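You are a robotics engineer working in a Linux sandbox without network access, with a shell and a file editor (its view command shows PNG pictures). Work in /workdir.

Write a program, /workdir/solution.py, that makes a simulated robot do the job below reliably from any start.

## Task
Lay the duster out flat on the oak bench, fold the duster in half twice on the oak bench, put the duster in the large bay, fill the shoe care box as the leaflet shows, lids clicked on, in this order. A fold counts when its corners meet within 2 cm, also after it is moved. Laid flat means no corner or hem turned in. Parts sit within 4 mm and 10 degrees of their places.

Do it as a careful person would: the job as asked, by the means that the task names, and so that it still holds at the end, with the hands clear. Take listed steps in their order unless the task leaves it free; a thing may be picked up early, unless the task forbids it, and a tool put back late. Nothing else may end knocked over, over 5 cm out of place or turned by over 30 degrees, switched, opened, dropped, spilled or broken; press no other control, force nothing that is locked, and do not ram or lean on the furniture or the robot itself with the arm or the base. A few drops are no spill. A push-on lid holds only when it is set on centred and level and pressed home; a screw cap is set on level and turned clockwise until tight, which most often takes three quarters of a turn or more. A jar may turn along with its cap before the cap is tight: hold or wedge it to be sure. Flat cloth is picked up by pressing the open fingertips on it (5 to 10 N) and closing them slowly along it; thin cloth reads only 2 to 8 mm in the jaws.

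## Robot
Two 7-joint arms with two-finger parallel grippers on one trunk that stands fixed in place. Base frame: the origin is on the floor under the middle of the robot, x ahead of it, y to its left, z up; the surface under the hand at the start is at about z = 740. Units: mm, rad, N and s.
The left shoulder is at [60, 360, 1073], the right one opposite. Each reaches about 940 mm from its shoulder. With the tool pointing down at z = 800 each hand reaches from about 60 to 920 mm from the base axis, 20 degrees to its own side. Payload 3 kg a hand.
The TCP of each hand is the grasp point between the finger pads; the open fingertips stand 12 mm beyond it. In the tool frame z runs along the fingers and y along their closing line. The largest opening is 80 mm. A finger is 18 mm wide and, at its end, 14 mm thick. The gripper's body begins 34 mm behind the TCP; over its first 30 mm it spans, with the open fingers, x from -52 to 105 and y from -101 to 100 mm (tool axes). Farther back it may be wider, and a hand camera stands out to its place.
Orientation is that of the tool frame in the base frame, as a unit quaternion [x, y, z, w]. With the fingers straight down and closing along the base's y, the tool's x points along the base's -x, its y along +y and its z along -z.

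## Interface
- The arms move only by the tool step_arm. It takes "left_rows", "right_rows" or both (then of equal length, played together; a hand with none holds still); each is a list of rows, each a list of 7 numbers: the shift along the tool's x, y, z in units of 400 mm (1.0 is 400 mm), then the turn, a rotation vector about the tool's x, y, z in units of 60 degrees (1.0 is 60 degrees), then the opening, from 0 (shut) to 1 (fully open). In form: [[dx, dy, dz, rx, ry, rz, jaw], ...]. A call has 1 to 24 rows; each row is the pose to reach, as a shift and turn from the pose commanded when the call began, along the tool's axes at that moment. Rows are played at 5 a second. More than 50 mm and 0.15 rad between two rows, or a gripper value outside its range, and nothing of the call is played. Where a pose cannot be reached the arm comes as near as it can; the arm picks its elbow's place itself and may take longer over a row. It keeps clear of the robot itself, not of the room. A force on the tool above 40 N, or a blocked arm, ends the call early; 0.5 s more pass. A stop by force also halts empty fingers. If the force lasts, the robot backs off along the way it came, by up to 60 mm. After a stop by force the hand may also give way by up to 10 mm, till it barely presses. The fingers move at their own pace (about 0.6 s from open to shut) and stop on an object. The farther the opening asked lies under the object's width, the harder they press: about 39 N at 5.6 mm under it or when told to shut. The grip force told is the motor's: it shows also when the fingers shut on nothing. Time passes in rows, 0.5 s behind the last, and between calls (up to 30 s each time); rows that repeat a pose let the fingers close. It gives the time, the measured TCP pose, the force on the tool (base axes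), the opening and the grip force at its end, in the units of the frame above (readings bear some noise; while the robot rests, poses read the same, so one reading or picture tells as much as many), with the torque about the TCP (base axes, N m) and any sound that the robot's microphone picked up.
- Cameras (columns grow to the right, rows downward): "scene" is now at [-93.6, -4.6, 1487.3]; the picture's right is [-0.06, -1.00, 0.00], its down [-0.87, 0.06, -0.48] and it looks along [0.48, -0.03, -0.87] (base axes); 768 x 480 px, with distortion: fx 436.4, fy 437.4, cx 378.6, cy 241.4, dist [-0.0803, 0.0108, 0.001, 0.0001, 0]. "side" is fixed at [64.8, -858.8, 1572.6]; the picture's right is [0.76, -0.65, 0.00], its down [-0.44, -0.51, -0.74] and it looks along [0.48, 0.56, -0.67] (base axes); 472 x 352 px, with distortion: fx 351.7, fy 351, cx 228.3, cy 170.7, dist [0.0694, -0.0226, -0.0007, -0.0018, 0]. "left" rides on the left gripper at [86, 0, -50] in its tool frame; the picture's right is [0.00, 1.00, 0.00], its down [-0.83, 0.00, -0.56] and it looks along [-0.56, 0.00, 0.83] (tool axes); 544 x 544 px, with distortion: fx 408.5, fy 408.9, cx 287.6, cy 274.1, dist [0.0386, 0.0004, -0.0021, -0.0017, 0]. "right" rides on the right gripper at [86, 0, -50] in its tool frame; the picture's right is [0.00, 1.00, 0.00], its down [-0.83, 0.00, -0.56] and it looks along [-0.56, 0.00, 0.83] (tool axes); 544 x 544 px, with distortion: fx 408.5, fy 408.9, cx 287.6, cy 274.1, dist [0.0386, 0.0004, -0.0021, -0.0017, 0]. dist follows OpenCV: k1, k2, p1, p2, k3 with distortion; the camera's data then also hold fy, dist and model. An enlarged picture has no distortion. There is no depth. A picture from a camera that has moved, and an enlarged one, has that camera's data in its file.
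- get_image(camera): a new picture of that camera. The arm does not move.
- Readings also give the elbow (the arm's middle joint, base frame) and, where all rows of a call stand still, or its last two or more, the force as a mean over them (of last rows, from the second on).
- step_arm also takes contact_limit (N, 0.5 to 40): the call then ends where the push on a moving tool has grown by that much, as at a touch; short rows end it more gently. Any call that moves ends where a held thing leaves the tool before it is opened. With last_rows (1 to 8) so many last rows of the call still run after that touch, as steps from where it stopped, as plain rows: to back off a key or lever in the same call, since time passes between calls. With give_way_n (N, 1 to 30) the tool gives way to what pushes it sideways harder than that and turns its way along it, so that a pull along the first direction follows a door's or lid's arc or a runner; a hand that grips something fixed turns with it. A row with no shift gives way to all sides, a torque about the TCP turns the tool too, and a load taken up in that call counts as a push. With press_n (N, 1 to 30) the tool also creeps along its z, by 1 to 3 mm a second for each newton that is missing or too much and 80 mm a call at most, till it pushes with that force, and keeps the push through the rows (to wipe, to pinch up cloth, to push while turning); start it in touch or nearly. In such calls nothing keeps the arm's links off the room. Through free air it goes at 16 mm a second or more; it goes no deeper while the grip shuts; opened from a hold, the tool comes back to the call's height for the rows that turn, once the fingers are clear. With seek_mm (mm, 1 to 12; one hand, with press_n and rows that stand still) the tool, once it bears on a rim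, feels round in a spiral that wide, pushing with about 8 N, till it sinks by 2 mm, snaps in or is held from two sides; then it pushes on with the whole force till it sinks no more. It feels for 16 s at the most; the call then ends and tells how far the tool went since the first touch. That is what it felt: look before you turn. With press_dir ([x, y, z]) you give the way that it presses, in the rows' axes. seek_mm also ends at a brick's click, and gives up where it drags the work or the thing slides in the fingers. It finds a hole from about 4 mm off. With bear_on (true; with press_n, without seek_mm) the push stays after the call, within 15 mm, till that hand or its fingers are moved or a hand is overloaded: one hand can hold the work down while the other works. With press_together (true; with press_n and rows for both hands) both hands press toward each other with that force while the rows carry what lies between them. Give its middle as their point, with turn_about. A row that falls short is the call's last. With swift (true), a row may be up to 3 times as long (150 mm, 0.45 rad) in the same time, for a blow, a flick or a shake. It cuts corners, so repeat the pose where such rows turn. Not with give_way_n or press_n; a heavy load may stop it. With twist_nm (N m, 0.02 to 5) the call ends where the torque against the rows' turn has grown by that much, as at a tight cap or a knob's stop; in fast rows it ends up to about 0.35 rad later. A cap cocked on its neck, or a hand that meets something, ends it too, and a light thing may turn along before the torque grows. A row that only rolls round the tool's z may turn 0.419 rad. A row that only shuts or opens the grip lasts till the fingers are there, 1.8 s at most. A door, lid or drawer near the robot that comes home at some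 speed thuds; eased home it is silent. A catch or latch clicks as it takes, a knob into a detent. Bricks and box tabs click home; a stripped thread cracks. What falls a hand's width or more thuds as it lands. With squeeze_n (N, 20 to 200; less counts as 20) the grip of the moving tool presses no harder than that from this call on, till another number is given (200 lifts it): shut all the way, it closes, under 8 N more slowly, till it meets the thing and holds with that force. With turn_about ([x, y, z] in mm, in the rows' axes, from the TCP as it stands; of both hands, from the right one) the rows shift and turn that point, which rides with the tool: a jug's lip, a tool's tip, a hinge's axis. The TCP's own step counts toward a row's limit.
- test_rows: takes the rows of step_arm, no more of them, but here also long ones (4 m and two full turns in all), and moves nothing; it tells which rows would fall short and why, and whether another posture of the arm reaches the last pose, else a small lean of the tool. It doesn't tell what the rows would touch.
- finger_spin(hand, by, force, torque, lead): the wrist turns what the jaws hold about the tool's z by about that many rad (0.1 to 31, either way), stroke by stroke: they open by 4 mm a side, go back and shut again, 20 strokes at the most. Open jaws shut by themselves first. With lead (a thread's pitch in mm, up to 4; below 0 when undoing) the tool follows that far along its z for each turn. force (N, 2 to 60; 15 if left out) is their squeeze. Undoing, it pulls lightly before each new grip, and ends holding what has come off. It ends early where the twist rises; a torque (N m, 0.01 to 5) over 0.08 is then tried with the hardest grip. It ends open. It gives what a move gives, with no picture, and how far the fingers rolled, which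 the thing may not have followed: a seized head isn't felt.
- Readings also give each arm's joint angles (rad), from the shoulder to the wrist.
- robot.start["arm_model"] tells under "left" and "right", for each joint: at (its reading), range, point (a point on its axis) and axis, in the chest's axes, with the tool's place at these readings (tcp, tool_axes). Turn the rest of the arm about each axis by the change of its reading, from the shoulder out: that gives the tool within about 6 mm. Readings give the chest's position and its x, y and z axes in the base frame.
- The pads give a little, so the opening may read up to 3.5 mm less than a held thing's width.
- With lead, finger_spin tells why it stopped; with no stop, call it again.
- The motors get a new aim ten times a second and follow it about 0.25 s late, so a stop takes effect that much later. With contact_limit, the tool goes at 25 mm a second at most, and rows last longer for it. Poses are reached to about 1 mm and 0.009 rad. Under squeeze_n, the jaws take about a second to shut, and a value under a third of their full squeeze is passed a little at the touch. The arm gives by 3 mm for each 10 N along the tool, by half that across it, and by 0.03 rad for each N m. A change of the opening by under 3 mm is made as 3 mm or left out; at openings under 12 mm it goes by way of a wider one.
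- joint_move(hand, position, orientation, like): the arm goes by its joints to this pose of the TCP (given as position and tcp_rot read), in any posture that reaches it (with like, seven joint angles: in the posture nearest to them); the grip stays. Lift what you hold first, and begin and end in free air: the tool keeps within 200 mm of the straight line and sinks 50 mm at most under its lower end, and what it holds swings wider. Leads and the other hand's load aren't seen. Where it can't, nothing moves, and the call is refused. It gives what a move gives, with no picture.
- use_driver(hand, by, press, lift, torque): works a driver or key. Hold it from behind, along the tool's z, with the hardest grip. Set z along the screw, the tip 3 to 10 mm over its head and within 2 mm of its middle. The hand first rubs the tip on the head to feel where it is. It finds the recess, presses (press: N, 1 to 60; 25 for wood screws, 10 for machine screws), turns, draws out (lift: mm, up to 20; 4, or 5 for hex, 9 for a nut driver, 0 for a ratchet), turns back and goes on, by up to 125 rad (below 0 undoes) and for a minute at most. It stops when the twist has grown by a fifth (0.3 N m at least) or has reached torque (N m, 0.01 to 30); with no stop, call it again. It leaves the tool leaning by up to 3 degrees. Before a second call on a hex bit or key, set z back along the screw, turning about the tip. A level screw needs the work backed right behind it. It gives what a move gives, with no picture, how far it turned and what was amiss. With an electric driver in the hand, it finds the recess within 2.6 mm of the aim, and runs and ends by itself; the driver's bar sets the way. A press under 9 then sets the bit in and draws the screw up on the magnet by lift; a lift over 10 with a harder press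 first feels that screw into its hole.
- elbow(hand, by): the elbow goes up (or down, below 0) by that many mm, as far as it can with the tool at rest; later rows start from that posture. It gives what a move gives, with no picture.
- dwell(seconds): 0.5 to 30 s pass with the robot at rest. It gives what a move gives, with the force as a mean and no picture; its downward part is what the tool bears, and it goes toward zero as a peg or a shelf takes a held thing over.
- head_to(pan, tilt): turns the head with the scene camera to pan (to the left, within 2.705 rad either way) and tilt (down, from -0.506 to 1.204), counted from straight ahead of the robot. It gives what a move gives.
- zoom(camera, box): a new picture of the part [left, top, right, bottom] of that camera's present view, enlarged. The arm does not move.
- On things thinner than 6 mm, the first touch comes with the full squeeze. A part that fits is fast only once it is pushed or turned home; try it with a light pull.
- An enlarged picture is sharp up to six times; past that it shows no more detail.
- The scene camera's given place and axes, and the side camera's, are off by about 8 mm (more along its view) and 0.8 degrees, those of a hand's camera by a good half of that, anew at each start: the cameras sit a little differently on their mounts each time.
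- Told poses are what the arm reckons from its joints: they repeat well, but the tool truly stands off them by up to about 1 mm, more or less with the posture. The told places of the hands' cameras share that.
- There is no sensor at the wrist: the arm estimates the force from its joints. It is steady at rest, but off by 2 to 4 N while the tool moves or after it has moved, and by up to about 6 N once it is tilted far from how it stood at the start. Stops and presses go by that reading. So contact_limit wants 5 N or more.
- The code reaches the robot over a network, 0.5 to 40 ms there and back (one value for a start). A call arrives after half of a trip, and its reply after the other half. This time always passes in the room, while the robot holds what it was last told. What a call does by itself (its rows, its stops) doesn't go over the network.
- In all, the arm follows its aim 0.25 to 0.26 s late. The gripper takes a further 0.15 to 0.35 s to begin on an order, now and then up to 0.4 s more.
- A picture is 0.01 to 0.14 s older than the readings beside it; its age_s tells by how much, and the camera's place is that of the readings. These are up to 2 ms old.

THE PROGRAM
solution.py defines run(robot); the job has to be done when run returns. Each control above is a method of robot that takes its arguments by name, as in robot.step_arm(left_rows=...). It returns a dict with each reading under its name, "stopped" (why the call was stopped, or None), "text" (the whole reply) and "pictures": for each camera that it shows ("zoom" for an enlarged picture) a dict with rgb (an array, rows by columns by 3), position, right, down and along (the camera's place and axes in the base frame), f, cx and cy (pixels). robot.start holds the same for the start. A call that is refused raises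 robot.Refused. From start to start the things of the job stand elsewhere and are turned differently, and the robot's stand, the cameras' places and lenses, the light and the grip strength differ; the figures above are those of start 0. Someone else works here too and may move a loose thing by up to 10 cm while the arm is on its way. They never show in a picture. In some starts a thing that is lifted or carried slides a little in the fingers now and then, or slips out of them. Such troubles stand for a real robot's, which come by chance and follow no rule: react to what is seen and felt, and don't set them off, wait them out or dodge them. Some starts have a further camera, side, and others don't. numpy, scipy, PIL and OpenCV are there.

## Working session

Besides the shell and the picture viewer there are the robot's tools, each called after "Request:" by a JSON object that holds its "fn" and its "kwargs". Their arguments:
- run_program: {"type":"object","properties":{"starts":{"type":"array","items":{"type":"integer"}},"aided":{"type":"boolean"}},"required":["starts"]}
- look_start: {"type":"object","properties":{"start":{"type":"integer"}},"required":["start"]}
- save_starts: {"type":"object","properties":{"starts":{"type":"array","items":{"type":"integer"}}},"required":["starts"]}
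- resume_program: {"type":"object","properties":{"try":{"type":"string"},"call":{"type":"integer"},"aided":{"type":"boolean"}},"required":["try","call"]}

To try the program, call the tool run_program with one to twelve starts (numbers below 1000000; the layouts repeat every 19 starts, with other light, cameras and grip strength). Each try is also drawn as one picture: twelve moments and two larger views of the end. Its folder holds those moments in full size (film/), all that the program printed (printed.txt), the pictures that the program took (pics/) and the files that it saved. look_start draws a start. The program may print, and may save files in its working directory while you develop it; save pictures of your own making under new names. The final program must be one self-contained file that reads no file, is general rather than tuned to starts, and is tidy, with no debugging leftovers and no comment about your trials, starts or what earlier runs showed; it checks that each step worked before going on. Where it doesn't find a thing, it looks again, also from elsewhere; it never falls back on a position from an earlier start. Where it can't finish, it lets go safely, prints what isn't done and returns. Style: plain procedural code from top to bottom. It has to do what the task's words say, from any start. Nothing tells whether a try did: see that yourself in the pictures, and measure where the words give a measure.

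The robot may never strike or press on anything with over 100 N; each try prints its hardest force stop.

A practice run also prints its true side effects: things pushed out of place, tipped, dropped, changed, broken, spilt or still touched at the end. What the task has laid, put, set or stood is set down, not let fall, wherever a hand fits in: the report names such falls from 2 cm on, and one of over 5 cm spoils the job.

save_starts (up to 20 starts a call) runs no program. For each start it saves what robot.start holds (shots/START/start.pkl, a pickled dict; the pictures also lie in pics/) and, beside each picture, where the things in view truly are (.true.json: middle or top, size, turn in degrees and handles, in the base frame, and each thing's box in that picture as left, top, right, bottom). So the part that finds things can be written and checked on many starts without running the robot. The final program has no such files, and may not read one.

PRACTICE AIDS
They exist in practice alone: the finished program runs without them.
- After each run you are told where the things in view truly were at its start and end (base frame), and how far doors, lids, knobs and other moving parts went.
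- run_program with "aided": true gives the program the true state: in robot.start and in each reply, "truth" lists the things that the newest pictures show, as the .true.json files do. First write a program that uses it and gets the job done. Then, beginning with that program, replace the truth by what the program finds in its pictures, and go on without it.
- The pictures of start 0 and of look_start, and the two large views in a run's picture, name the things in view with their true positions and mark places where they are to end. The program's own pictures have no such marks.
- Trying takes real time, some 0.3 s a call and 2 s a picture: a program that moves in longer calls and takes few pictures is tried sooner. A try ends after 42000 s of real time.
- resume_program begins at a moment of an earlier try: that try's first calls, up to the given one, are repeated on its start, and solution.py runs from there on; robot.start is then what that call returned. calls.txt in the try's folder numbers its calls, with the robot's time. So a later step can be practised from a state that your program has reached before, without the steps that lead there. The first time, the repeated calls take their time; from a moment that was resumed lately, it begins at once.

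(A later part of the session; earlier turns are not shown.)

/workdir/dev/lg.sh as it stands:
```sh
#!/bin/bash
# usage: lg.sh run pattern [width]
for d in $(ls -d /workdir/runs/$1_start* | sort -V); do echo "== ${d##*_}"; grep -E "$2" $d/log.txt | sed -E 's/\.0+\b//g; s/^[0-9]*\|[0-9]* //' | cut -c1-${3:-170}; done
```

Request:
{"fn": "run_program", "kwargs": {"starts": [96,97,98,99,101,102,103,104,106,107,108,129], "aided": true}}

```text
start 96: the program ran to its end; ended at 48 s after 32 calls; force stops 0; side effects: none; picture: runs/046_start96/film.png
truly, at the start (base frame, mm): duster middle [539.0, -138.0, 758.0], its own corners [[604.0, -227.0, 757.0], [549.0, -174.0, 741.0], [464.0, -121.0, 741.0], [502.0, -236.0, 746.0]], 27% lying open; oak bench top [745.0, -162.0, 740.0], turned -90.0 degrees; large bay top [546.0, -499.0, 748.0], turned -82.0 degrees; shoe care box middle [608.0, -490.0, 758.0], turned -82.0 degrees; polish tin middle [563.0, 116.0, 755.0], turned -91.0 degrees; polish tin middle [564.0, 266.0, 755.0], turned -91.0 degrees; polish tin middle [564.0, 191.0, 755.0], turned -91.0 degrees; polish dauber middle [779.0, 209.0, 790.0], turned -91.0 degrees; polish dauber middle [779.0, 269.0, 790.0], turned -91.0 degrees; shining brush middle [721.0, 149.0, 763.0], turned -91.0 degrees; polish lid middle [649.0, 190.0, 750.0], turned -91.0 degrees; polish lid middle [648.0, 115.0, 750.0], turned -91.0 degrees; polish lid middle [649.0, 265.0, 750.0], turned -91.0 degrees; shoe care leaflet middle [884.0, -172.0, 873.0], turned -92.0 degrees
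truly, at the end (base frame, mm): duster middle [539.0, -138.0, 758.0], its own corners [[604.0, -227.0, 757.0], [549.0, -174.0, 741.0], [464.0, -121.0, 741.0], [502.0, -236.0, 746.0]], 27% lying open; oak bench top [745.0, -162.0, 740.0], turned -90.0 degrees; large bay top [546.0, -499.0, 748.0], turned -82.0 degrees; shoe care box middle [608.0, -490.0, 758.0], turned -82.0 degrees; polish tin middle [563.0, 116.0, 755.0], turned -91.0 degrees; polish tin middle [564.0, 266.0, 755.0], turned -91.0 degrees; polish tin middle [564.0, 191.0, 755.0], turned -91.0 degrees; polish dauber middle [779.0, 209.0, 790.0], turned -91.0 degrees; polish dauber middle [779.0, 269.0, 790.0], turned -91.0 degrees; shining brush middle [721.0, 149.0, 763.0], turned -91.0 degrees; polish lid middle [649.0, 190.0, 750.0], turned -91.0 degrees; polish lid middle [648.0, 115.0, 750.0], turned -91.0 degrees; polish lid middle [649.0, 265.0, 750.0], turned -91.0 degrees; shoe care leaflet middle [884.0, -172.0, 873.0], turned -92.0 degrees

start 97: the program ran to its end; ended at 144 s after 80 calls; force stops 0; side effects: sc cloth is still touched; picture: runs/046_start97/film.png
truly, at the start (base frame, mm): duster middle [539.0, 62.0, 758.0], its own corners [[604.0, -27.0, 757.0], [549.0, 26.0, 741.0], [464.0, 79.0, 741.0], [502.0, -36.0, 746.0]], 27% lying open; oak bench top [745.0, 38.0, 740.0], turned -90.0 degrees; large bay top [617.0, -260.0, 748.0], turned -98.0 degrees; shoe care box middle [679.0, -268.0, 758.0], turned -98.0 degrees; polish tin middle [560.0, 293.0, 755.0], turned -90.0 degrees; polish tin middle [560.0, 443.0, 755.0], turned -90.0 degrees; polish tin middle [560.0, 368.0, 755.0], turned -90.0 degrees; polish dauber middle [775.0, 388.0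, 790.0], turned -90.0 degrees; polish dauber middle [775.0, 448.0, 790.0], turned -90.0 degrees; shining brush middle [718.0, 328.0, 763.0], turned -90.0 degrees; polish lid middle [645.0, 368.0, 750.0], turned -90.0 degrees; polish lid middle [645.0, 293.0, 750.0], turned -90.0 degrees; polish lid middle [645.0, 443.0, 750.0], turned -90.0 degrees; polish tray middle [660.0, 368.0, 756.0], turned -90.0 degrees; shoe care leaflet middle [875.0, 38.0, 873.0], turned -90.0 degrees
truly, at the end (base frame, mm): duster middle [547.0, 33.0, 767.0], its own corners [[537.0, -32.0, 844.0], [629.0, -14.0, 741.0], [637.0, -24.0, 756.0], [557.0, -24.0, 826.0]], 27% lying open; oak bench top [745.0, 38.0, 740.0], turned -90.0 degrees; large bay top [617.0, -260.0, 748.0], turned -98.0 degrees; shoe care box middle [679.0, -268.0, 758.0], turned -98.0 degrees; polish tin middle [560.0, 293.0, 755.0], turned -90.0 degrees; polish tin middle [560.0, 443.0, 755.0], turned -90.0 degrees; polish tin middle [560.0, 368.0, 755.0], turned -90.0 degrees; polish dauber middle [775.0, 388.0, 790.0], turned -90.0 degrees; polish dauber middle [775.0, 448.0, 790.0], turned -90.0 degrees; shining brush middle [718.0, 328.0, 763.0], turned -90.0 degrees; polish lid middle [645.0, 368.0, 750.0], turned -90.0 degrees; polish lid middle [645.0, 293.0, 750.0], turned -90.0 degrees; polish lid middle [645.0, 443.0, 750.0], turned -90.0 degrees; shoe care leaflet middle [875.0, 38.0, 873.0], turned -90.0 degrees; polish tray middle [660.0, 368.0, 756.0], turned -90.0 degrees

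start 98: the program ran to its end; ended at 177 s after 109 calls; force stops 0; side effects: none; picture: runs/046_start98/film.png
truly, at the start (base frame, mm): duster middle [539.0, -38.0, 758.0], its own corners [[604.0, -127.0, 757.0], [549.0, -74.0, 741.0], [464.0, -21.0, 741.0], [502.0, -136.0, 746.0]], 27% lying open; oak bench top [745.0, -62.0, 740.0], turned -90.0 degrees; large bay top [568.0, -354.0, 748.0], turned -105.0 degrees; shoe care box middle [629.0, -371.0, 758.0], turned -105.0 degrees; polish tin middle [574.0, 218.0, 755.0], turned -91.0 degrees; polish tin middle [576.0, 368.0, 755.0], turned -91.0 degrees; polish tin middle [575.0, 293.0, 755.0], turned -91.0 degrees; polish dauber middle [791.0, 310.0, 790.0], turned -91.0 degrees; polish dauber middle [791.0, 370.0, 790.0], turned -91.0 degrees; shining brush middle [733.0, 251.0, 763.0], turned -91.0 degrees; polish lid middle [660.0, 292.0, 750.0], turned -91.0 degrees; polish lid middle [659.0, 217.0, 750.0], turned -91.0 degrees; polish lid middle [661.0, 367.0, 750.0], turned -91.0 degrees; polish tray middle [675.0, 291.0, 756.0], turned -91.0 degrees; shoe care leaflet middle [875.0, -62.0, 873.0], turned -90.0 degrees
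truly, at the end (base frame, mm): duster middle [571.0, -355.0, 752.0], its own corners [[666.0, -315.0, 766.0], [651.0, -304.0, 749.0], [650.0, -300.0, 749.0], [651.0, -301.0, 751.0]], 28% lying open; oak bench top [745.0, -62.0, 740.0], turned -90.0 degrees; large bay top [568.0, -354.0, 748.0], turned -105.0 degrees; shoe care box middle [629.0, -371.0, 758.0], turned -105.0 degrees; polish tin middle [574.0, 218.0, 755.0], turned -91.0 degrees; polish tin middle [576.0, 368.0, 755.0], turned -91.0 degrees; polish tin middle [575.0, 293.0, 755.0], turned -91.0 degrees; polish dauber middle [791.0, 310.0, 790.0], turned -91.0 degrees; polish dauber middle [791.0, 370.0, 790.0], turned -91.0 degrees; shining brush middle [733.0, 251.0, 763.0], turned -91.0 degrees; polish lid middle [660.0, 292.0, 750.0], turned -91.0 degrees; polish lid middle [659.0, 217.0, 750.0], turned -91.0 degrees; polish lid middle [661.0, 367.0, 750.0], turned -91.0 degrees; polish tray middle [675.0, 291.0, 756.0], turned -91.0 degrees

start 99: the program ran to its end; ended at 146 s after 87 calls; force stops 0; side effects: none; picture: runs/046_start99/film.png
truly, at the start (base frame, mm): duster middle [489.0, 12.0, 758.0], its own corners [[554.0, -77.0, 757.0], [499.0, -24.0, 741.0], [414.0, 29.0, 741.0], [452.0, -86.0, 746.0]], 27% lying open; oak bench top [695.0, -12.0, 740.0], turned -90.0 degrees; large bay top [537.0, -342.0, 748.0], turned -97.0 degrees; shoe care box middle [599.0, -350.0, 758.0], turned -97.0 degrees; polish tin middle [510.0, 244.0, 755.0], turned -90.0 degrees; polish tin middle [510.0, 394.0, 755.0], turned -90.0 degrees; polish tin middle [510.0, 319.0, 755.0], turned -90.0 degrees; polish dauber middle [725.0, 339.0, 790.0], turned -90.0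 degrees; polish dauber middle [725.0, 399.0, 790.0], turned -90.0 degrees; shining brush middle [668.0, 279.0, 763.0], turned -90.0 degrees; polish lid middle [595.0, 319.0, 750.0], turned -90.0 degrees; polish lid middle [595.0, 244.0, 750.0], turned -90.0 degrees; polish lid middle [595.0, 394.0, 750.0], turned -90.0 degrees; shoe care leaflet middle [825.0, -12.0, 873.0], turned -90.0 degrees; polish tray middle [610.0, 319.0, 756.0], turned -90.0 degrees
truly, at the end (base frame, mm): duster middle [528.0, 37.0, 748.0], its own corners [[598.0, -57.0, 747.0], [582.0, -54.0, 741.0], [630.0, 24.0, 741.0], [508.0, 57.0, 763.0]], 31% lying open; oak bench top [695.0, -12.0, 740.0], turned -90.0 degrees; large bay top [537.0, -342.0, 748.0], turned -97.0 degrees; shoe care box middle [599.0, -350.0, 758.0], turned -97.0 degrees; polish tin middle [510.0, 244.0, 755.0], turned -90.0 degrees; polish tin middle [510.0, 394.0, 755.0], turned -90.0 degrees; polish tin middle [510.0, 319.0, 755.0], turned -90.0 degrees; polish dauber middle [725.0, 339.0, 790.0], turned -90.0 degrees; polish dauber middle [725.0, 399.0, 790.0], turned -90.0 degrees; shining brush middle [668.0, 279.0, 763.0], turned -90.0 degrees; polish lid middle [595.0, 319.0, 750.0], turned -90.0 degrees; polish lid middle [595.0, 244.0, 750.0], turned -90.0 degrees; polish lid middle [595.0, 394.0, 750.0], turned -90.0 degrees; polish tray middle [610.0, 319.0, 756.0], turned -90.0 degrees

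start 101: the program ran to its end; ended at 186 s after 106 calls; force stops 0; side effects: none; picture: runs/046_start101/film.png
truly, at the start (base frame, mm): duster middle [439.0, 12.0, 758.0], its own corners [[504.0, -77.0, 757.0], [449.0, -24.0, 741.0], [364.0, 29.0, 741.0], [402.0, -86.0, 746.0]], 27% lying open; oak bench top [645.0, -12.0, 740.0], turned -90.0 degrees; large bay top [481.0, -314.0, 748.0], turned -121.0 degrees; shoe care box middle [535.0, -346.0, 758.0], turned -121.0 degrees; polish tin middle [474.0, 269.0, 755.0], turned -90.0 degrees; polish tin middle [473.0, 419.0, 755.0], turned -90.0 degrees; polish tin middle [473.0, 344.0, 755.0], turned -90.0 degrees; polish dauber middle [688.0, 366.0, 790.0], turned -90.0 degrees; polish dauber middle [688.0, 426.0, 790.0], turned -90.0 degrees; shining brush middle [632.0, 305.0, 763.0], turned -90.0 degrees; polish lid middle [558.0, 344.0, 750.0], turned -90.0 degrees; polish lid middle [559.0, 269.0, 750.0], turned -90.0 degrees; polish lid middle [558.0, 419.0, 750.0], turned -90.0 degrees; shoe care leaflet middle [775.0, -12.0, 873.0], turned -90.0 degrees; polish tray middle [573.0, 345.0, 756.0], turned -90.0 degrees
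truly, at the end (base frame, mm): duster middle [473.0, -313.0, 753.0], its own corners [[578.0, -297.0, 766.0], [566.0, -284.0, 749.0], [551.0, -272.0, 751.0], [545.0, -300.0, 751.0]], 28% lying open; oak bench top [645.0, -12.0, 740.0], turned -90.0 degrees; large bay top [481.0, -314.0, 748.0], turned -121.0 degrees; shoe care box middle [535.0, -346.0, 758.0], turned -121.0 degrees; polish tin middle [474.0, 269.0, 755.0], turned -90.0 degrees; polish tin middle [473.0, 419.0, 755.0], turned -90.0 degrees; polish tin middle [473.0, 344.0, 755.0], turned -90.0 degrees; polish dauber middle [688.0, 366.0, 790.0], turned -90.0 degrees; polish dauber middle [688.0, 426.0, 790.0], turned -90.0 degrees; shining brush middle [632.0, 305.0, 763.0], turned -90.0 degrees; polish lid middle [558.0, 344.0, 750.0], turned -90.0 degrees; polish lid middle [559.0, 269.0, 750.0], turned -90.0 degrees; polish lid middle [558.0, 419.0, 750.0], turned -90.0 degrees; polish tray middle [573.0, 345.0, 756.0], turned -90.0 degrees; yellow t-shirt middle [742.0, 599.0, 772.0], its own corners (two of the hem, then the upper outer ends) [[821.0, 603.0, 741.0], [749.0, 595.0, 741.0], [693.0, 698.0, 741.0], [796.0, 522.0, 741.0]], the middle of its top edge [658.0, 622.0, 745.0], 20% lying open

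start 102: the program ran to its end; ended at 186 s after 111 calls; force stops 0; side effects: none; picture: runs/046_start102/film.png
truly, at the start (base frame, mm): duster middle [439.0, -38.0, 758.0], its own corners [[504.0, -127.0, 757.0], [449.0, -74.0, 741.0], [364.0, -21.0, 741.0], [402.0, -136.0, 746.0]], 27% lying open; oak bench top [645.0, -62.0, 740.0], turned -90.0 degrees; large bay top [466.0, -317.0, 748.0], turned -117.0 degrees; shoe care box middle [522.0, -345.0, 758.0], turned -117.0 degrees; polish tin middle [493.0, 231.0, 755.0], turned -91.0 degrees; polish tin middle [494.0, 381.0, 755.0], turned -91.0 degrees; polish tin middle [493.0, 306.0, 755.0], turned -91.0 degrees; polish dauber middle [709.0, 324.0, 790.0], turned -91.0 degrees; polish dauber middle [709.0, 384.0, 790.0], turned -91.0 degrees; shining brush middle [651.0, 264.0, 763.0], turned -91.0 degrees; polish lid middle [578.0, 305.0, 750.0], turned -91.0 degrees; polish lid middle [578.0, 230.0, 750.0], turned -91.0 degrees; polish lid middle [579.0, 380.0, 750.0], turned -91.0 degrees; polish tray middle [593.0, 305.0, 756.0], turned -91.0 degrees; shoe care leaflet middle [781.0, -58.0, 873.0], turned -90.0 degrees; yellow t-shirt middle [742.0, 549.0, 772.0], its own corners (two of the hem, then the upper outer ends) [[821.0, 553.0, 741.0], [749.0, 545.0, 741.0], [693.0, 648.0, 741.0], [796.0, 472.0, 741.0]], the middle of its top edge [658.0, 572.0, 745.0], 20% lying open
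truly, at the end (base frame, mm): duster middle [467.0, -326.0, 752.0], its own corners [[560.0, -317.0, 764.0], [556.0, -286.0, 749.0], [556.0, -288.0, 750.0], [557.0, -285.0, 751.0]], 28% lying open; oak bench top [645.0, -62.0, 740.0], turned -90.0 degrees; large bay top [466.0, -317.0, 748.0], turned -117.0 degrees; shoe care box middle [522.0, -345.0, 758.0], turned -117.0 degrees; polish tin middle [493.0, 231.0, 755.0], turned -91.0 degrees; polish tin middle [494.0, 381.0, 755.0], turned -91.0 degrees; polish tin middle [493.0, 306.0, 755.0], turned -91.0 degrees; polish dauber middle [709.0, 324.0, 790.0], turned -91.0 degrees; polish dauber middle [709.0, 384.0, 790.0], turned -91.0 degrees; shining brush middle [651.0, 264.0, 763.0], turned -91.0 degrees; polish lid middle [578.0, 305.0, 750.0], turned -91.0 degrees; polish lid middle [578.0, 230.0, 750.0], turned -91.0 degrees; polish lid middle [579.0, 380.0, 750.0], turned -91.0 degrees; polish tray middle [593.0, 305.0, 756.0], turned -91.0 degrees; yellow t-shirt middle [742.0, 549.0, 772.0], its own corners (two of the hem, then the upper outer ends) [[821.0, 553.0, 741.0], [749.0, 545.0, 741.0], [693.0, 648.0, 741.0], [796.0, 472.0, 741.0]], the middle of its top edge [658.0, 572.0, 745.0], 20% lying open

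start 103: the program ran to its end; ended at 135 s after 83 calls; force stops 0; side effects: sc cloth is still touched; picture: runs/046_start103/film.png
truly, at the start (base frame, mm): duster middle [439.0, -38.0, 758.0], its own corners [[504.0, -127.0, 757.0], [449.0, -74.0, 741.0], [364.0, -21.0, 741.0], [402.0, -136.0, 746.0]], 27% lying open; oak bench top [645.0, -62.0, 740.0], turned -90.0 degrees; large bay top [444.0, -378.0, 748.0], turned -102.0 degrees; shoe care box middle [505.0, -391.0, 758.0], turned -102.0 degrees; polish tin middle [467.0, 229.0, 755.0], turned -94.0 degrees; polish tin middle [478.0, 378.0, 755.0], turned -94.0 degrees; polish tin middle [473.0, 304.0, 755.0], turned -94.0 degrees; polish dauber middle [689.0, 307.0, 790.0], turned -94.0 degrees; polish dauber middle [693.0, 367.0, 790.0], turned -94.0 degrees; shining brush middle [627.0, 252.0, 763.0], turned -94.0 degrees; polish lid middle [558.0, 297.0, 750.0], turned -94.0 degrees; polish lid middle [552.0, 222.0, 750.0], turned -94.0 degrees; polish lid middle [563.0, 372.0, 750.0], turned -94.0 degrees; shoe care leaflet middle [775.0, -62.0, 873.0], turned -90.0 degrees; polish tray middle [573.0, 296.0, 756.0], turned -94.0 degrees
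truly, at the end (base frame, mm): duster middle [443.0, -26.0, 769.0], its own corners [[446.0, -100.0, 855.0], [519.0, -99.0, 741.0], [532.0, -88.0, 744.0], [459.0, -73.0, 827.0]], 27% lying open; oak bench top [645.0, -62.0, 740.0], turned -90.0 degrees; large bay top [444.0, -378.0, 748.0], turned -102.0 degrees; shoe care box middle [505.0, -391.0, 758.0], turned -102.0 degrees; polish tin middle [467.0, 229.0, 755.0], turned -94.0 degrees; polish tin middle [478.0, 378.0, 755.0], turned -94.0 degrees; polish tin middle [473.0, 304.0, 755.0], turned -94.0 degrees; polish dauber middle [689.0, 307.0, 790.0], turned -94.0 degrees; polish dauber middle [693.0, 367.0, 790.0], turned -94.0 degrees; shining brush middle [627.0, 252.0, 763.0], turned -94.0 degrees; polish lid middle [558.0, 297.0, 750.0], turned -94.0 degrees; polish lid middle [552.0, 222.0, 750.0], turned -94.0 degrees; polish lid middle [563.0, 372.0, 750.0], turned -94.0 degrees; shoe care leaflet middle [775.0, -62.0, 873.0], turned -90.0 degrees; polish tray middle [573.0, 296.0, 756.0], turned -94.0 degrees

start 104: the program did not end by itself; ended at 27 s after 26 calls; force stops 0; side effects: none; picture: runs/046_start104/film.png
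truly, at the start (base frame, mm): duster middle [489.0, 62.0, 758.0], its own corners [[554.0, -27.0, 757.0], [499.0, 26.0, 741.0], [414.0, 79.0, 741.0], [452.0, -36.0, 746.0]], 27% lying open; oak bench top [695.0, 38.0, 740.0], turned -90.0 degrees; large bay top [555.0, -264.0, 748.0], turned -121.0 degrees; shoe care box middle [609.0, -296.0, 758.0], turned -121.0 degrees; polish tin middle [538.0, 334.0, 755.0], turned -93.0 degrees; polish tin middle [546.0, 484.0, 755.0], turned -93.0 degrees; polish tin middle [542.0, 409.0, 755.0], turned -93.0 degrees; polish dauber middle [758.0, 418.0, 790.0], turned -93.0 degrees; polish dauber middle [761.0, 478.0, 790.0], turned -93.0 degrees; shining brush middle [698.0, 361.0, 763.0], turned -93.0 degrees; polish lid middle [627.0, 405.0, 750.0], turned -93.0 degrees; polish lid middle [623.0, 330.0, 750.0], turned -93.0 degrees; polish lid middle [631.0, 480.0, 750.0], turned -93.0 degrees; polish tray middle [642.0, 404.0, 756.0], turned -93.0 degrees; shoe care leaflet middle [835.0, 43.0, 873.0], turned -90.0 degrees
truly, at the end (base frame, mm): duster middle [489.0, 62.0, 758.0], its own corners [[554.0, -27.0, 757.0], [499.0, 26.0, 741.0], [414.0, 79.0, 741.0], [452.0, -36.0, 746.0]], 27% lying open; oak bench top [695.0, 38.0, 740.0], turned -90.0 degrees; large bay top [555.0, -264.0, 748.0], turned -121.0 degrees; shoe care box middle [609.0, -296.0, 758.0], turned -121.0 degrees; polish tin middle [538.0, 334.0, 755.0], turned -93.0 degrees; polish tin middle [546.0, 484.0, 755.0], turned -93.0 degrees; polish tin middle [542.0, 409.0, 755.0], turned -93.0 degrees; polish dauber middle [758.0, 418.0, 790.0], turned -93.0 degrees; polish dauber middle [761.0, 478.0, 790.0], turned -93.0 degrees; shining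 brush middle [698.0, 361.0, 763.0], turned -93.0 degrees; polish lid middle [627.0, 405.0, 750.0], turned -93.0 degrees; polish lid middle [623.0, 330.0, 750.0], turned -93.0 degrees; polish lid middle [631.0, 480.0, 750.0], turned -93.0 degrees; polish tray middle [642.0, 404.0, 756.0], turned -93.0 degrees

start 106: the program ran to its end; ended at 183 s after 116 calls; force stops 0; side effects: none; picture: runs/046_start106/film.png
truly, at the start (base frame, mm): duster middle [439.0, -88.0, 758.0], its own corners [[504.0, -177.0, 757.0], [449.0, -124.0, 741.0], [364.0, -71.0, 741.0], [402.0, -186.0, 746.0]], 27% lying open; oak bench top [645.0, -112.0, 740.0], turned -90.0 degrees; large bay top [478.0, -354.0, 748.0], turned -117.0 degrees; shoe care box middle [534.0, -382.0, 758.0], turned -117.0 degrees; polish tin middle [478.0, 170.0, 755.0], turned -87.0 degrees; polish tin middle [470.0, 319.0, 755.0], turned -87.0 degrees; polish tin middle [474.0, 244.0, 755.0], turned -87.0 degrees; polish dauber middle [688.0, 275.0, 790.0], turned -87.0 degrees; polish dauber middle [685.0, 335.0, 790.0], turned -87.0 degrees; shining brush middle [634.0, 213.0, 763.0], turned -87.0 degrees; polish lid middle [559.0, 249.0, 750.0], turned -87.0 degrees; polish lid middle [563.0, 174.0, 750.0], turned -87.0 degrees; polish lid middle [555.0, 324.0, 750.0], turned -87.0 degrees; polish tray middle [574.0, 250.0, 756.0], turned -87.0 degrees; shoe care leaflet middle [775.0, -112.0, 873.0], turned -90.0 degrees; yellow t-shirt middle [742.0, 499.0, 772.0], its own corners (two of the hem, then the upper outer ends) [[821.0, 503.0, 741.0], [749.0, 495.0, 741.0], [693.0, 597.0, 741.0], [797.0, 422.0, 741.0]], the middle of its top edge [658.0, 521.0, 745.0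], 20% lying open
truly, at the end (base frame, mm): duster middle [478.0, -359.0, 752.0], its own corners [[575.0, -327.0, 757.0], [566.0, -333.0, 749.0], [568.0, -322.0, 749.0], [572.0, -326.0, 750.0]], 26% lying open; oak bench top [645.0, -112.0, 740.0], turned -90.0 degrees; large bay top [478.0, -354.0, 748.0], turned -117.0 degrees; shoe care box middle [534.0, -382.0, 758.0], turned -117.0 degrees; polish tin middle [478.0, 170.0, 755.0], turned -87.0 degrees; polish tin middle [470.0, 319.0, 755.0], turned -87.0 degrees; polish tin middle [474.0, 244.0, 755.0], turned -87.0 degrees; polish dauber middle [688.0, 275.0, 790.0], turned -87.0 degrees; polish dauber middle [685.0, 335.0, 790.0], turned -87.0 degrees; shining brush middle [634.0, 213.0, 763.0], turned -87.0 degrees; polish lid middle [559.0, 249.0, 750.0], turned -87.0 degrees; polish lid middle [563.0, 174.0, 750.0], turned -87.0 degrees; polish lid middle [555.0, 324.0, 750.0], turned -87.0 degrees; polish tray middle [574.0, 250.0, 756.0], turned -87.0 degrees; yellow t-shirt middle [742.0, 499.0, 772.0], its own corners (two of the hem, then the upper outer ends) [[821.0, 503.0, 741.0], [749.0, 495.0, 741.0], [693.0, 597.0, 741.0], [797.0, 422.0, 741.0]], the middle of its top edge [658.0, 521.0, 745.0], 20% lying open; shoe care leaflet middle [775.0, -112.0, 873.0], turned -90.0 degrees

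start 107: the program ran to its end; ended at 154 s after 88 calls; force stops 0; side effects: none; picture: runs/046_start107/film.png
truly, at the start (base frame, mm): duster middle [439.0, -138.0, 758.0], its own corners [[504.0, -227.0, 757.0], [449.0, -174.0, 741.0], [364.0, -121.0, 741.0], [402.0, -236.0, 746.0]], 27% lying open; oak bench top [645.0, -162.0, 740.0], turned -90.0 degrees; large bay top [458.0, -450.0, 748.0], turned -115.0 degrees; shoe care box middle [515.0, -475.0, 758.0], turned -115.0 degrees; polish tin middle [458.0, 122.0, 755.0], turned -94.0 degrees; polish tin middle [469.0, 272.0, 755.0], turned -94.0 degrees; polish tin middle [464.0, 197.0, 755.0], turned -94.0 degrees; polish dauber middle [680.0, 201.0, 790.0], turned -94.0 degrees; polish dauber middle [684.0, 261.0, 790.0], turned -94.0 degrees; shining brush middle [618.0, 145.0, 763.0], turned -94.0 degrees; polish lid middle [549.0, 190.0, 750.0], turned -94.0 degrees; polish lid middle [543.0, 116.0, 750.0], turned -94.0 degrees; polish lid middle [554.0, 265.0, 750.0], turned -94.0 degrees; polish tray middle [563.0, 189.0, 756.0], turned -94.0 degrees; shoe care leaflet middle [788.0, -174.0, 873.0], turned -92.0 degrees
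truly, at the end (base frame, mm): duster middle [482.0, -140.0, 746.0], its own corners [[568.0, -202.0, 766.0], [557.0, -182.0, 741.0], [564.0, -178.0, 741.0], [554.0, -178.0, 745.0]], 28% lying open; oak bench top [645.0, -162.0, 740.0], turned -90.0 degrees; large bay top [458.0, -450.0, 748.0], turned -115.0 degrees; shoe care box middle [515.0, -475.0, 758.0], turned -115.0 degrees; polish tin middle [458.0, 122.0, 755.0], turned -94.0 degrees; polish tin middle [469.0, 272.0, 755.0], turned -94.0 degrees; polish tin middle [464.0, 197.0, 755.0], turned -94.0 degrees; polish dauber middle [680.0, 201.0, 790.0], turned -94.0 degrees; polish dauber middle [684.0, 261.0, 790.0], turned -94.0 degrees; shining brush middle [618.0, 145.0, 763.0], turned -94.0 degrees; polish lid middle [549.0, 190.0, 750.0], turned -94.0 degrees; polish lid middle [543.0, 116.0, 750.0], turned -94.0 degrees; polish lid middle [554.0, 265.0, 750.0], turned -94.0 degrees; yellow t-shirt middle [742.0, 449.0, 772.0], its own corners (two of the hem, then the upper outer ends) [[821.0, 453.0, 741.0], [749.0, 445.0, 741.0], [693.0, 548.0, 741.0], [797.0, 372.0, 741.0]], the middle of its top edge [658.0, 472.0, 745.0], 20% lying open; polish tray middle [563.0, 189.0, 756.0], turned -94.0 degrees; shoe care leaflet middle [788.0, -174.0, 873.0], turned -92.0 degrees

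start 108: the program did not end by itself; ended at 27 s after 26 calls; force stops 0; side effects: none; picture: runs/046_start108/film.png
truly, at the start (base frame, mm): duster middle [489.0, -38.0, 758.0], its own corners [[554.0, -127.0, 757.0], [499.0, -74.0, 741.0], [414.0, -21.0, 741.0], [452.0, -136.0, 746.0]], 27% lying open; oak bench top [695.0, -62.0, 740.0], turned -90.0 degrees; large bay top [545.0, -414.0, 748.0], turned -86.0 degrees; shoe care box middle [607.0, -409.0, 758.0], turned -86.0 degrees; polish tin middle [508.0, 211.0, 755.0], turned -93.0 degrees; polish tin middle [515.0, 360.0, 755.0], turned -93.0 degrees; polish tin middle [511.0, 285.0, 755.0], turned -93.0 degrees; polish dauber middle [727.0, 296.0, 790.0], turned -93.0 degrees; polish dauber middle [730.0, 356.0, 790.0], turned -93.0 degrees; shining brush middle [667.0, 238.0, 763.0], turned -93.0 degrees; polish lid middle [596.0, 282.0, 750.0], turned -93.0 degrees; polish lid middle [593.0, 207.0, 750.0], turned -93.0 degrees; polish lid middle [600.0, 357.0, 750.0], turned -93.0 degrees; polish tray middle [611.0, 281.0, 756.0], turned -93.0 degrees; shoe care leaflet middle [825.0, -62.0, 873.0], turned -90.0 degrees
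truly, at the end (base frame, mm): duster middle [489.0, -38.0, 758.0], its own corners [[554.0, -127.0, 757.0], [499.0, -74.0, 741.0], [414.0, -21.0, 741.0], [452.0, -136.0, 746.0]], 27% lying open; oak bench top [695.0, -62.0, 740.0], turned -90.0 degrees; large bay top [545.0, -414.0, 748.0], turned -86.0 degrees; shoe care box middle [607.0, -409.0, 758.0], turned -86.0 degrees; polish tin middle [508.0, 211.0, 755.0], turned -93.0 degrees; polish tin middle [515.0, 360.0, 755.0], turned -93.0 degrees; polish tin middle [511.0, 285.0, 755.0], turned -93.0 degrees; polish dauber middle [727.0, 296.0, 790.0], turned -93.0 degrees; polish dauber middle [730.0, 356.0, 790.0], turned -93.0 degrees; shining brush middle [667.0, 238.0, 763.0], turned -93.0 degrees; polish lid middle [596.0, 282.0, 750.0], turned -93.0 degrees; polish lid middle [593.0, 207.0, 750.0], turned -93.0 degrees; polish lid middle [600.0, 357.0, 750.0], turned -93.0 degrees; polish tray middle [611.0, 281.0, 756.0], turned -93.0 degrees; yellow t-shirt middle [792.0, 549.0, 772.0], its own corners (two of the hem, then the upper outer ends) [[871.0, 553.0, 741.0], [799.0, 545.0, 741.0], [743.0, 647.0, 741.0], [847.0, 472.0, 741.0]], the middle of its top edge [708.0, 571.0, 745.0], 20% lying open

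start 129: the program ran to its end; ended at 174 s after 103 calls; force stops 0; side effects: none; picture: runs/046_start129/film.png
truly, at the start (base frame, mm): duster middle [589.0, 12.0, 758.0], its own corners [[654.0, -77.0, 757.0], [599.0, -24.0, 741.0], [514.0, 29.0, 741.0], [552.0, -86.0, 746.0]], 27% lying open; oak bench top [795.0, -12.0, 740.0], turned -90.0 degrees; large bay top [605.0, -251.0, 748.0], turned -112.0 degrees; shoe care box middle [663.0, -274.0, 758.0], turned -112.0 degrees; polish tin middle [608.0, 294.0, 755.0], turned -98.0 degrees; polish tin middle [629.0, 443.0, 755.0], turned -98.0 degrees; polish tin middle [619.0, 369.0, 755.0], turned -98.0 degrees; polish dauber middle [835.0, 358.0, 790.0], turned -98.0 degrees; polish dauber middle [843.0, 418.0, 790.0], turned -98.0 degrees; shining brush middle [770.0, 307.0, 763.0], turned -98.0 degrees; polish lid middle [703.0, 357.0, 750.0], turned -98.0 degrees; polish lid middle [693.0, 282.0, 750.0], turned -98.0 degrees; polish lid middle [714.0, 431.0, 750.0], turned -98.0 degrees; polish tray middle [718.0, 355.0, 756.0], turned -98.0 degrees
truly, at the end (base frame, mm): duster middle [604.0, -256.0, 752.0], its own corners [[700.0, -242.0, 764.0], [692.0, -212.0, 749.0], [695.0, -213.0, 750.0], [670.0, -218.0, 753.0]], 28% lying open; oak bench top [795.0, -12.0, 740.0], turned -90.0 degrees; large bay top [605.0, -251.0, 748.0], turned -112.0 degrees; shoe care box middle [663.0, -274.0, 758.0], turned -112.0 degrees; polish tin middle [608.0, 294.0, 755.0], turned -98.0 degrees; polish tin middle [629.0, 443.0, 755.0], turned -98.0 degrees; polish tin middle [619.0, 369.0, 755.0], turned -98.0 degrees; polish dauber middle [835.0, 358.0, 790.0], turned -98.0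 degrees; polish dauber middle [843.0, 418.0, 790.0], turned -98.0 degrees; shining brush middle [770.0, 307.0, 763.0], turned -98.0 degrees; polish lid middle [703.0, 357.0, 750.0], turned -98.0 degrees; polish lid middle [693.0, 282.0, 750.0], turned -98.0 degrees; polish lid middle [714.0, 431.0, 750.0], turned -98.0 degrees; polish tray middle [718.0, 355.0, 756.0], turned -98.0 degrees
```

```bash
cd /workdir
for k in 96 104 108; do echo == $k; tail -5 runs/046_start$k/log.txt | cut -c1-220; tail -5 runs/046_start$k/printed.txt | cut -c1-300; tail -2 runs/046_start$k/calls.txt | cut -c1-200; done; dev/lg.sh 046 "^[0-9|]* (sheet|pinched|width|hang|pressed|STUCK|  TEXT|END)" 140 | sed -E 's/\[(left|right),\[[^]]*\],/\1 /g; s/,stray,/ /; s/,yaw,[^]]*\]\]//'
```

```text
== 96
30|45 untwisted left [0.76,1.3,0.17,0.48,-0.17,1.4,-1.5]
31|46   TEXT left hand out of reach, approached as far as the arm can: row 1 (row 1: the arm is stretched; short by 7.0 mm and 0.017 rad)
31|46   miss left [-2.3,6.2,0.70] 0.01
31|46 STUCK the left hand does not get where it should
32|48 END real 200.5
31 45.6 s step_arm
32 48.4 s head_to
== 104
23|18 mount [0.17,-1.6,5.1] [-2.6,4.4,1.6] 29 err 7.3
23|18 mount [-4.4,-4.1,-0.17] [-0.93,-1.7,-1.9] 26 err 10.2
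23|18 mount [-3.9,-4.2,-0.07] [-0.95,-3.1,0.21] 26 err 10.0
24|26 mount [1.3,1.0,2.6] [7.8,-3.3,-0.94] 11 err 0.98
25|26 tray 640.0 403.6 241.1 301.3 87.0
25 26.4 s get_image
26 26.7 s zoom
== 108
23|18 mount [-2.4,-1.4,5.1] [2.0,-2.4,0.35] 30 err 10.4
23|18 mount [0.25,5.5,3.9] [-0.28,-2.8,4.8] 26 err 21.3
23|18 mount [0.19,5.3,3.4] [-1.1,-2.3,4.1] 25 err 21.0
24|26 mount [-7.1,-0.46,-1.9] [6.3,9.7,0.23] 11 err 2.0
25|26 tray 612.0 282.4 240.6 299.7 87.3
25 26.4 s get_image
26 26.7 s zoom
== start96
  TEXT left hand out of reach, approached as far as the arm can: row 18 (row 18: the arm is stretched; short by 7 mm and 0.017 rad)
  TEXT left hand out of reach, approached as far as the arm can: row 1 (row 1: the arm is stretched; short by 6 mm and 0.017 rad)
  TEXT left hand out of reach, approached as far as the arm can: row 1 (row 1: the arm is stretched; short by 7 mm and 0.017 rad)
STUCK the left hand does not get where it should
END real 200.5
== start97
pinched [left 1.9]]
pinched [right 2.4]]
sheet [[298,296,293,295] 7 OPEN 1 [[671,187,743],[380,179,741],[385,-115,749],[676,-93,741]]
pinched [left 2.4],right 2.4]]
sheet [[296,152,300,139] 7.6 FOLD1 [-11,-15,14][7,-4,13][[672,-75,741],[380,-98,744]]
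width 135.4
pinched [right 3.8],left 3.6]]
pinched2 FOLD1 [-16,-11,22][7,-3,13][[642,-73,745],[383,-97,744]]
hang 3.4 2.9
STUCK the duster's free end does not lie straight
END real 1187.3
== start98
pinched [left 1.9]]
pinched [right 2.4]]
sheet [[296,295,292,296] 5.8 OPEN 0.98 [[680,136,741],[390,139,741],[382,-155,748],[675,-149,741]]
pinched [left 2.4],right 2.4]]
sheet [[302,147,295,146] 14.6 FOLD1 [-9,-10,19][-4,10,13][[672,-140,741],[380,-143,744]]
width 129
pinched [right 3.5],left 3.5]]
pinched2 FOLD1 [-3,-28,28][-4,11,13][[643,-129,741],[383,-144,744]]
hang 3.5 3.5
pressed [-18.7,22.4,16] [0,0]
sheet [[147,161,151,150] 11.2 SPREAD 28[[-9,-20,17],[-15,-8,0],[-1,-1,0]] c3 [641,-75,741]
sheet [[156,172,145,164] 10.6 SPREAD 29[[-11,-20,18],[-15,-8,0],[-3,-2,0]] c3 [706,-80,741]
pinched [right 3.2]]
sheet None SPREAD 28[[-10,-18,15],[-3,-1,-2],[1,1,-2]] c3 [651,-301,751]
END real 1394.9
== start99
pinched [left 1.7]]
pinched [right 2.4]]
sheet [[300,297,292,297] 6.3 OPEN 0.98 [[629,167,741],[340,172,741],[333,-122,747],[626,-114,741]]
pinched [left 2.4],right 2.4]]
sheet [[305,157,301,142] 7.8 FOLD1 [-11,-21,12][-3,7,15][[625,-103,741],[331,-120,743]]
width 142.6
pinched [right 3.4],left 5.1]]
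pinched2 FOLD1 [-8,-31,13][0,3,14][[608,-97,741],[336,-115,744]]
hang 3.7 2.7
pressed [7.9,27.8,14.1] [36,36]
sheet [[161,158,160,184] 16.1 OPEN 0.31 [[598,-57,747],[582,-54,741],[630,24,741],[508,57,763]]
STUCK the second fold is not even
END real 1157.2
== start101
pinched [left 1.8]]
pinched [right 2.5]]
sheet [[296,294,287,293] 5.2 OPEN 0.98 [[579,181,741],[289,177,741],[288,-115,746],[580,-102,741]]
pinched [left 2.4],right 2.4]]
sheet [[297,148,298,143] 8.9 FOLD1 [-4,-14,16][-2,10,13][[582,-89,741],[290,-127,744]]
width 130.2
pinched [right 4.6],left 3]]
pinched2 FOLD1 [-9,-2,35][-2,9,13][[553,-87,742],[293,-125,744]]
hang 3 4.3
pressed [7,23.6,17.1] [35.9,36.2]
sheet [[160,164,143,150] 13.7 SPREAD 32[[26,-17,10],[5,-13,-2],[18,11,-2]] c3 [520,-36,743]
sheet [[153,154,143,163] 7.3 SPREAD 32[[25,-18,7],[5,-12,-2],[18,11,-2]] c3 [638,-80,743]
pinched [right 4.2]]
sheet [[163,163,148,156] 13.2 SPREAD 40[[19,-27,15],[24,-10,-2],[27,9,0]] c3 [545,-300,751]
END real 1504
== start102
pinched [left 1.8]]
pinched [right 2.5]]
sheet [[297,293,292,295] 5.7 OPEN 0.99 [[580,144,742],[288,143,741],[288,-151,748],[577,-142,741]]
pinched [left 2.3],right 2.4]]
sheet [[297,143,300,147] 9 FOLD1 [-1,-4,17][-2,12,13][[577,-126,741],[287,-142,744]]
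width 125.5
pinched [right 8.5],left 3.6]]
pinched2 FOLD1 [7,-10,20][1,13,12][[551,-121,742],[290,-138,745]]
hang 3.6 3.5
pressed [-18.7,18.3,16.6] [0,0]
sheet [[155,150,149,149] 11.1 SPREAD 27[[-15,-13,17],[-9,-11,-2],[3,-4,-2]] c3 [543,-49,743]
sheet [[159,163,152,161] 19.2 SPREAD 35[[-26,-15,17],[-27,-11,0],[-16,-6,1]] c3 [656,-69,741]
pinched [right 5.3]]
sheet None SPREAD 35[[-27,-17,13],[-1,0,-2],[-3,0,-1]] c3 [557,-285,751]
END real 1612.6
== start103
pinched [left 1.8]]
pinched [right 2.4]]
sheet [[297,296,290,299] 5.7 OPEN 0.99 [[580,127,741],[290,130,741],[284,-165,748],[576,-158,741]]
pinched [right 2.3],left 2.3]]
sheet [[301,147,296,143] 11.3 FOLD1 [-7,-8,18][-5,13,14][[575,-145,741],[284,-155,743]]
width 133.2
  TEXT stopped in row 15 (right hand): the held thing left the tool; the commanded pose is now the measured one
pinched [right 3.7],left 2.8]]
pinched2 FOLD1 [-8,-31,28][-4,13,15][[541,-134,743],[286,-153,743]]
hang 2.8 3.5
STUCK the duster's free end does not lie straight
END real 1030.2
== start104
== start106
pinched [left 2]]
pinched [right 2.5]]
sheet [[300,288,291,296] 6.4 OPEN 0.98 [[527,88,747],[242,106,741],[221,-189,731],[510,-197,741]]
pinched [right 2],left 2.5]]
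sheet [[288,147,300,148] 7.2 FOLD1 [0,-4,6][-10,2,13][[503,-181,741],[229,-182,714]]
width 134.7
pinched [right 8.2],left 11]]
pinched2 FOLD1 [4,-4,18][-9,3,11][[483,-177,742],[231,-179,715]]
hang 11 8
pressed [-18.3,26.3,15.7] [0,0]
sheet [[146,145,151,150] 2.5 SPREAD 37[[1,-3,7],[-33,10,0],[-4,6,0]] c3 [470,-139,741]
sheet [[149,148,149,161] 9.7 SPREAD 39[[3,-2,7],[-33,11,0],[-4,7,0]] c3 [658,-125,741]
sheet [[149,148,150,161] 9.8 SPREAD 39[[2,-2,7],[-34,11,0],[-5,6,0]] c3 [668,-119,741]
pinched [right 5]]
sheet None SPREAD 13[[0,-3,7],[-9,2,-1],[2,5,-1]] c3 [572,-326,750]
END real 1464.7
== start107
pinched [left 1.8]]
pinched [right 2.3]]
sheet [[296,297,297,297] 4.7 OPEN 1 [[570,28,743],[278,17,741],[284,-277,747],[576,-257,741]]
pinched [right 2.6],left 2.6]]
sheet [[301,150,297,144] 11.6 FOLD1 [-5,-14,15][-2,9,14][[575,-247,741],[284,-266,743]]
width 133.5
pinched [right 4.7],left 4.4]]
pinched2 FOLD1 [-7,-22,30][-2,9,14][[547,-240,744],[289,-266,743]]
hang 3.9 3.1
pressed [7.5,26.6,15] [35.9,36.1]
sheet [[156,182,155,154] 20.9 SPREAD 35[[7,-27,21],[2,-5,-4],[10,-3,-4]] c3 [554,-178,745]
STUCK the second fold is not even
END real 1292.7
== start108
== start129
pinched [left 2]]
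pinched [right 2.4]]
sheet [[299,297,292,296] 6.7 OPEN 0.98 [[709,176,741],[419,182,741],[410,-112,748],[702,-110,741]]
pinched [left 2.4],right 2.4]]
sheet [[306,149,296,145] 12 FOLD1 [-10,-16,16][-6,7,12][[701,-98,741],[408,-102,743]]
width 134.8
pinched [right 6.2],left 3.1]]
pinched2 FOLD1 [-6,-20,25][-5,7,12][[671,-92,741],[410,-103,743]]
hang 3.1 2.9
pressed [7,26.5,16.9] [36.1,35.9]
sheet [[151,168,146,149] 11.3 SPREAD 36[[-5,-33,14],[3,-17,-3],[9,-19,-2]] c3 [665,-2,744]
sheet [[154,174,143,168] 14.8 SPREAD 37[[-6,-33,15],[2,-17,-3],[8,-18,-2]] c3 [759,1,744]
pinched [right 3.3]]
sheet None SPREAD 40[[-12,-37,11],[13,-18,-4],[13,-22,-3]] c3 [670,-218,753]
END real 1469.7
```

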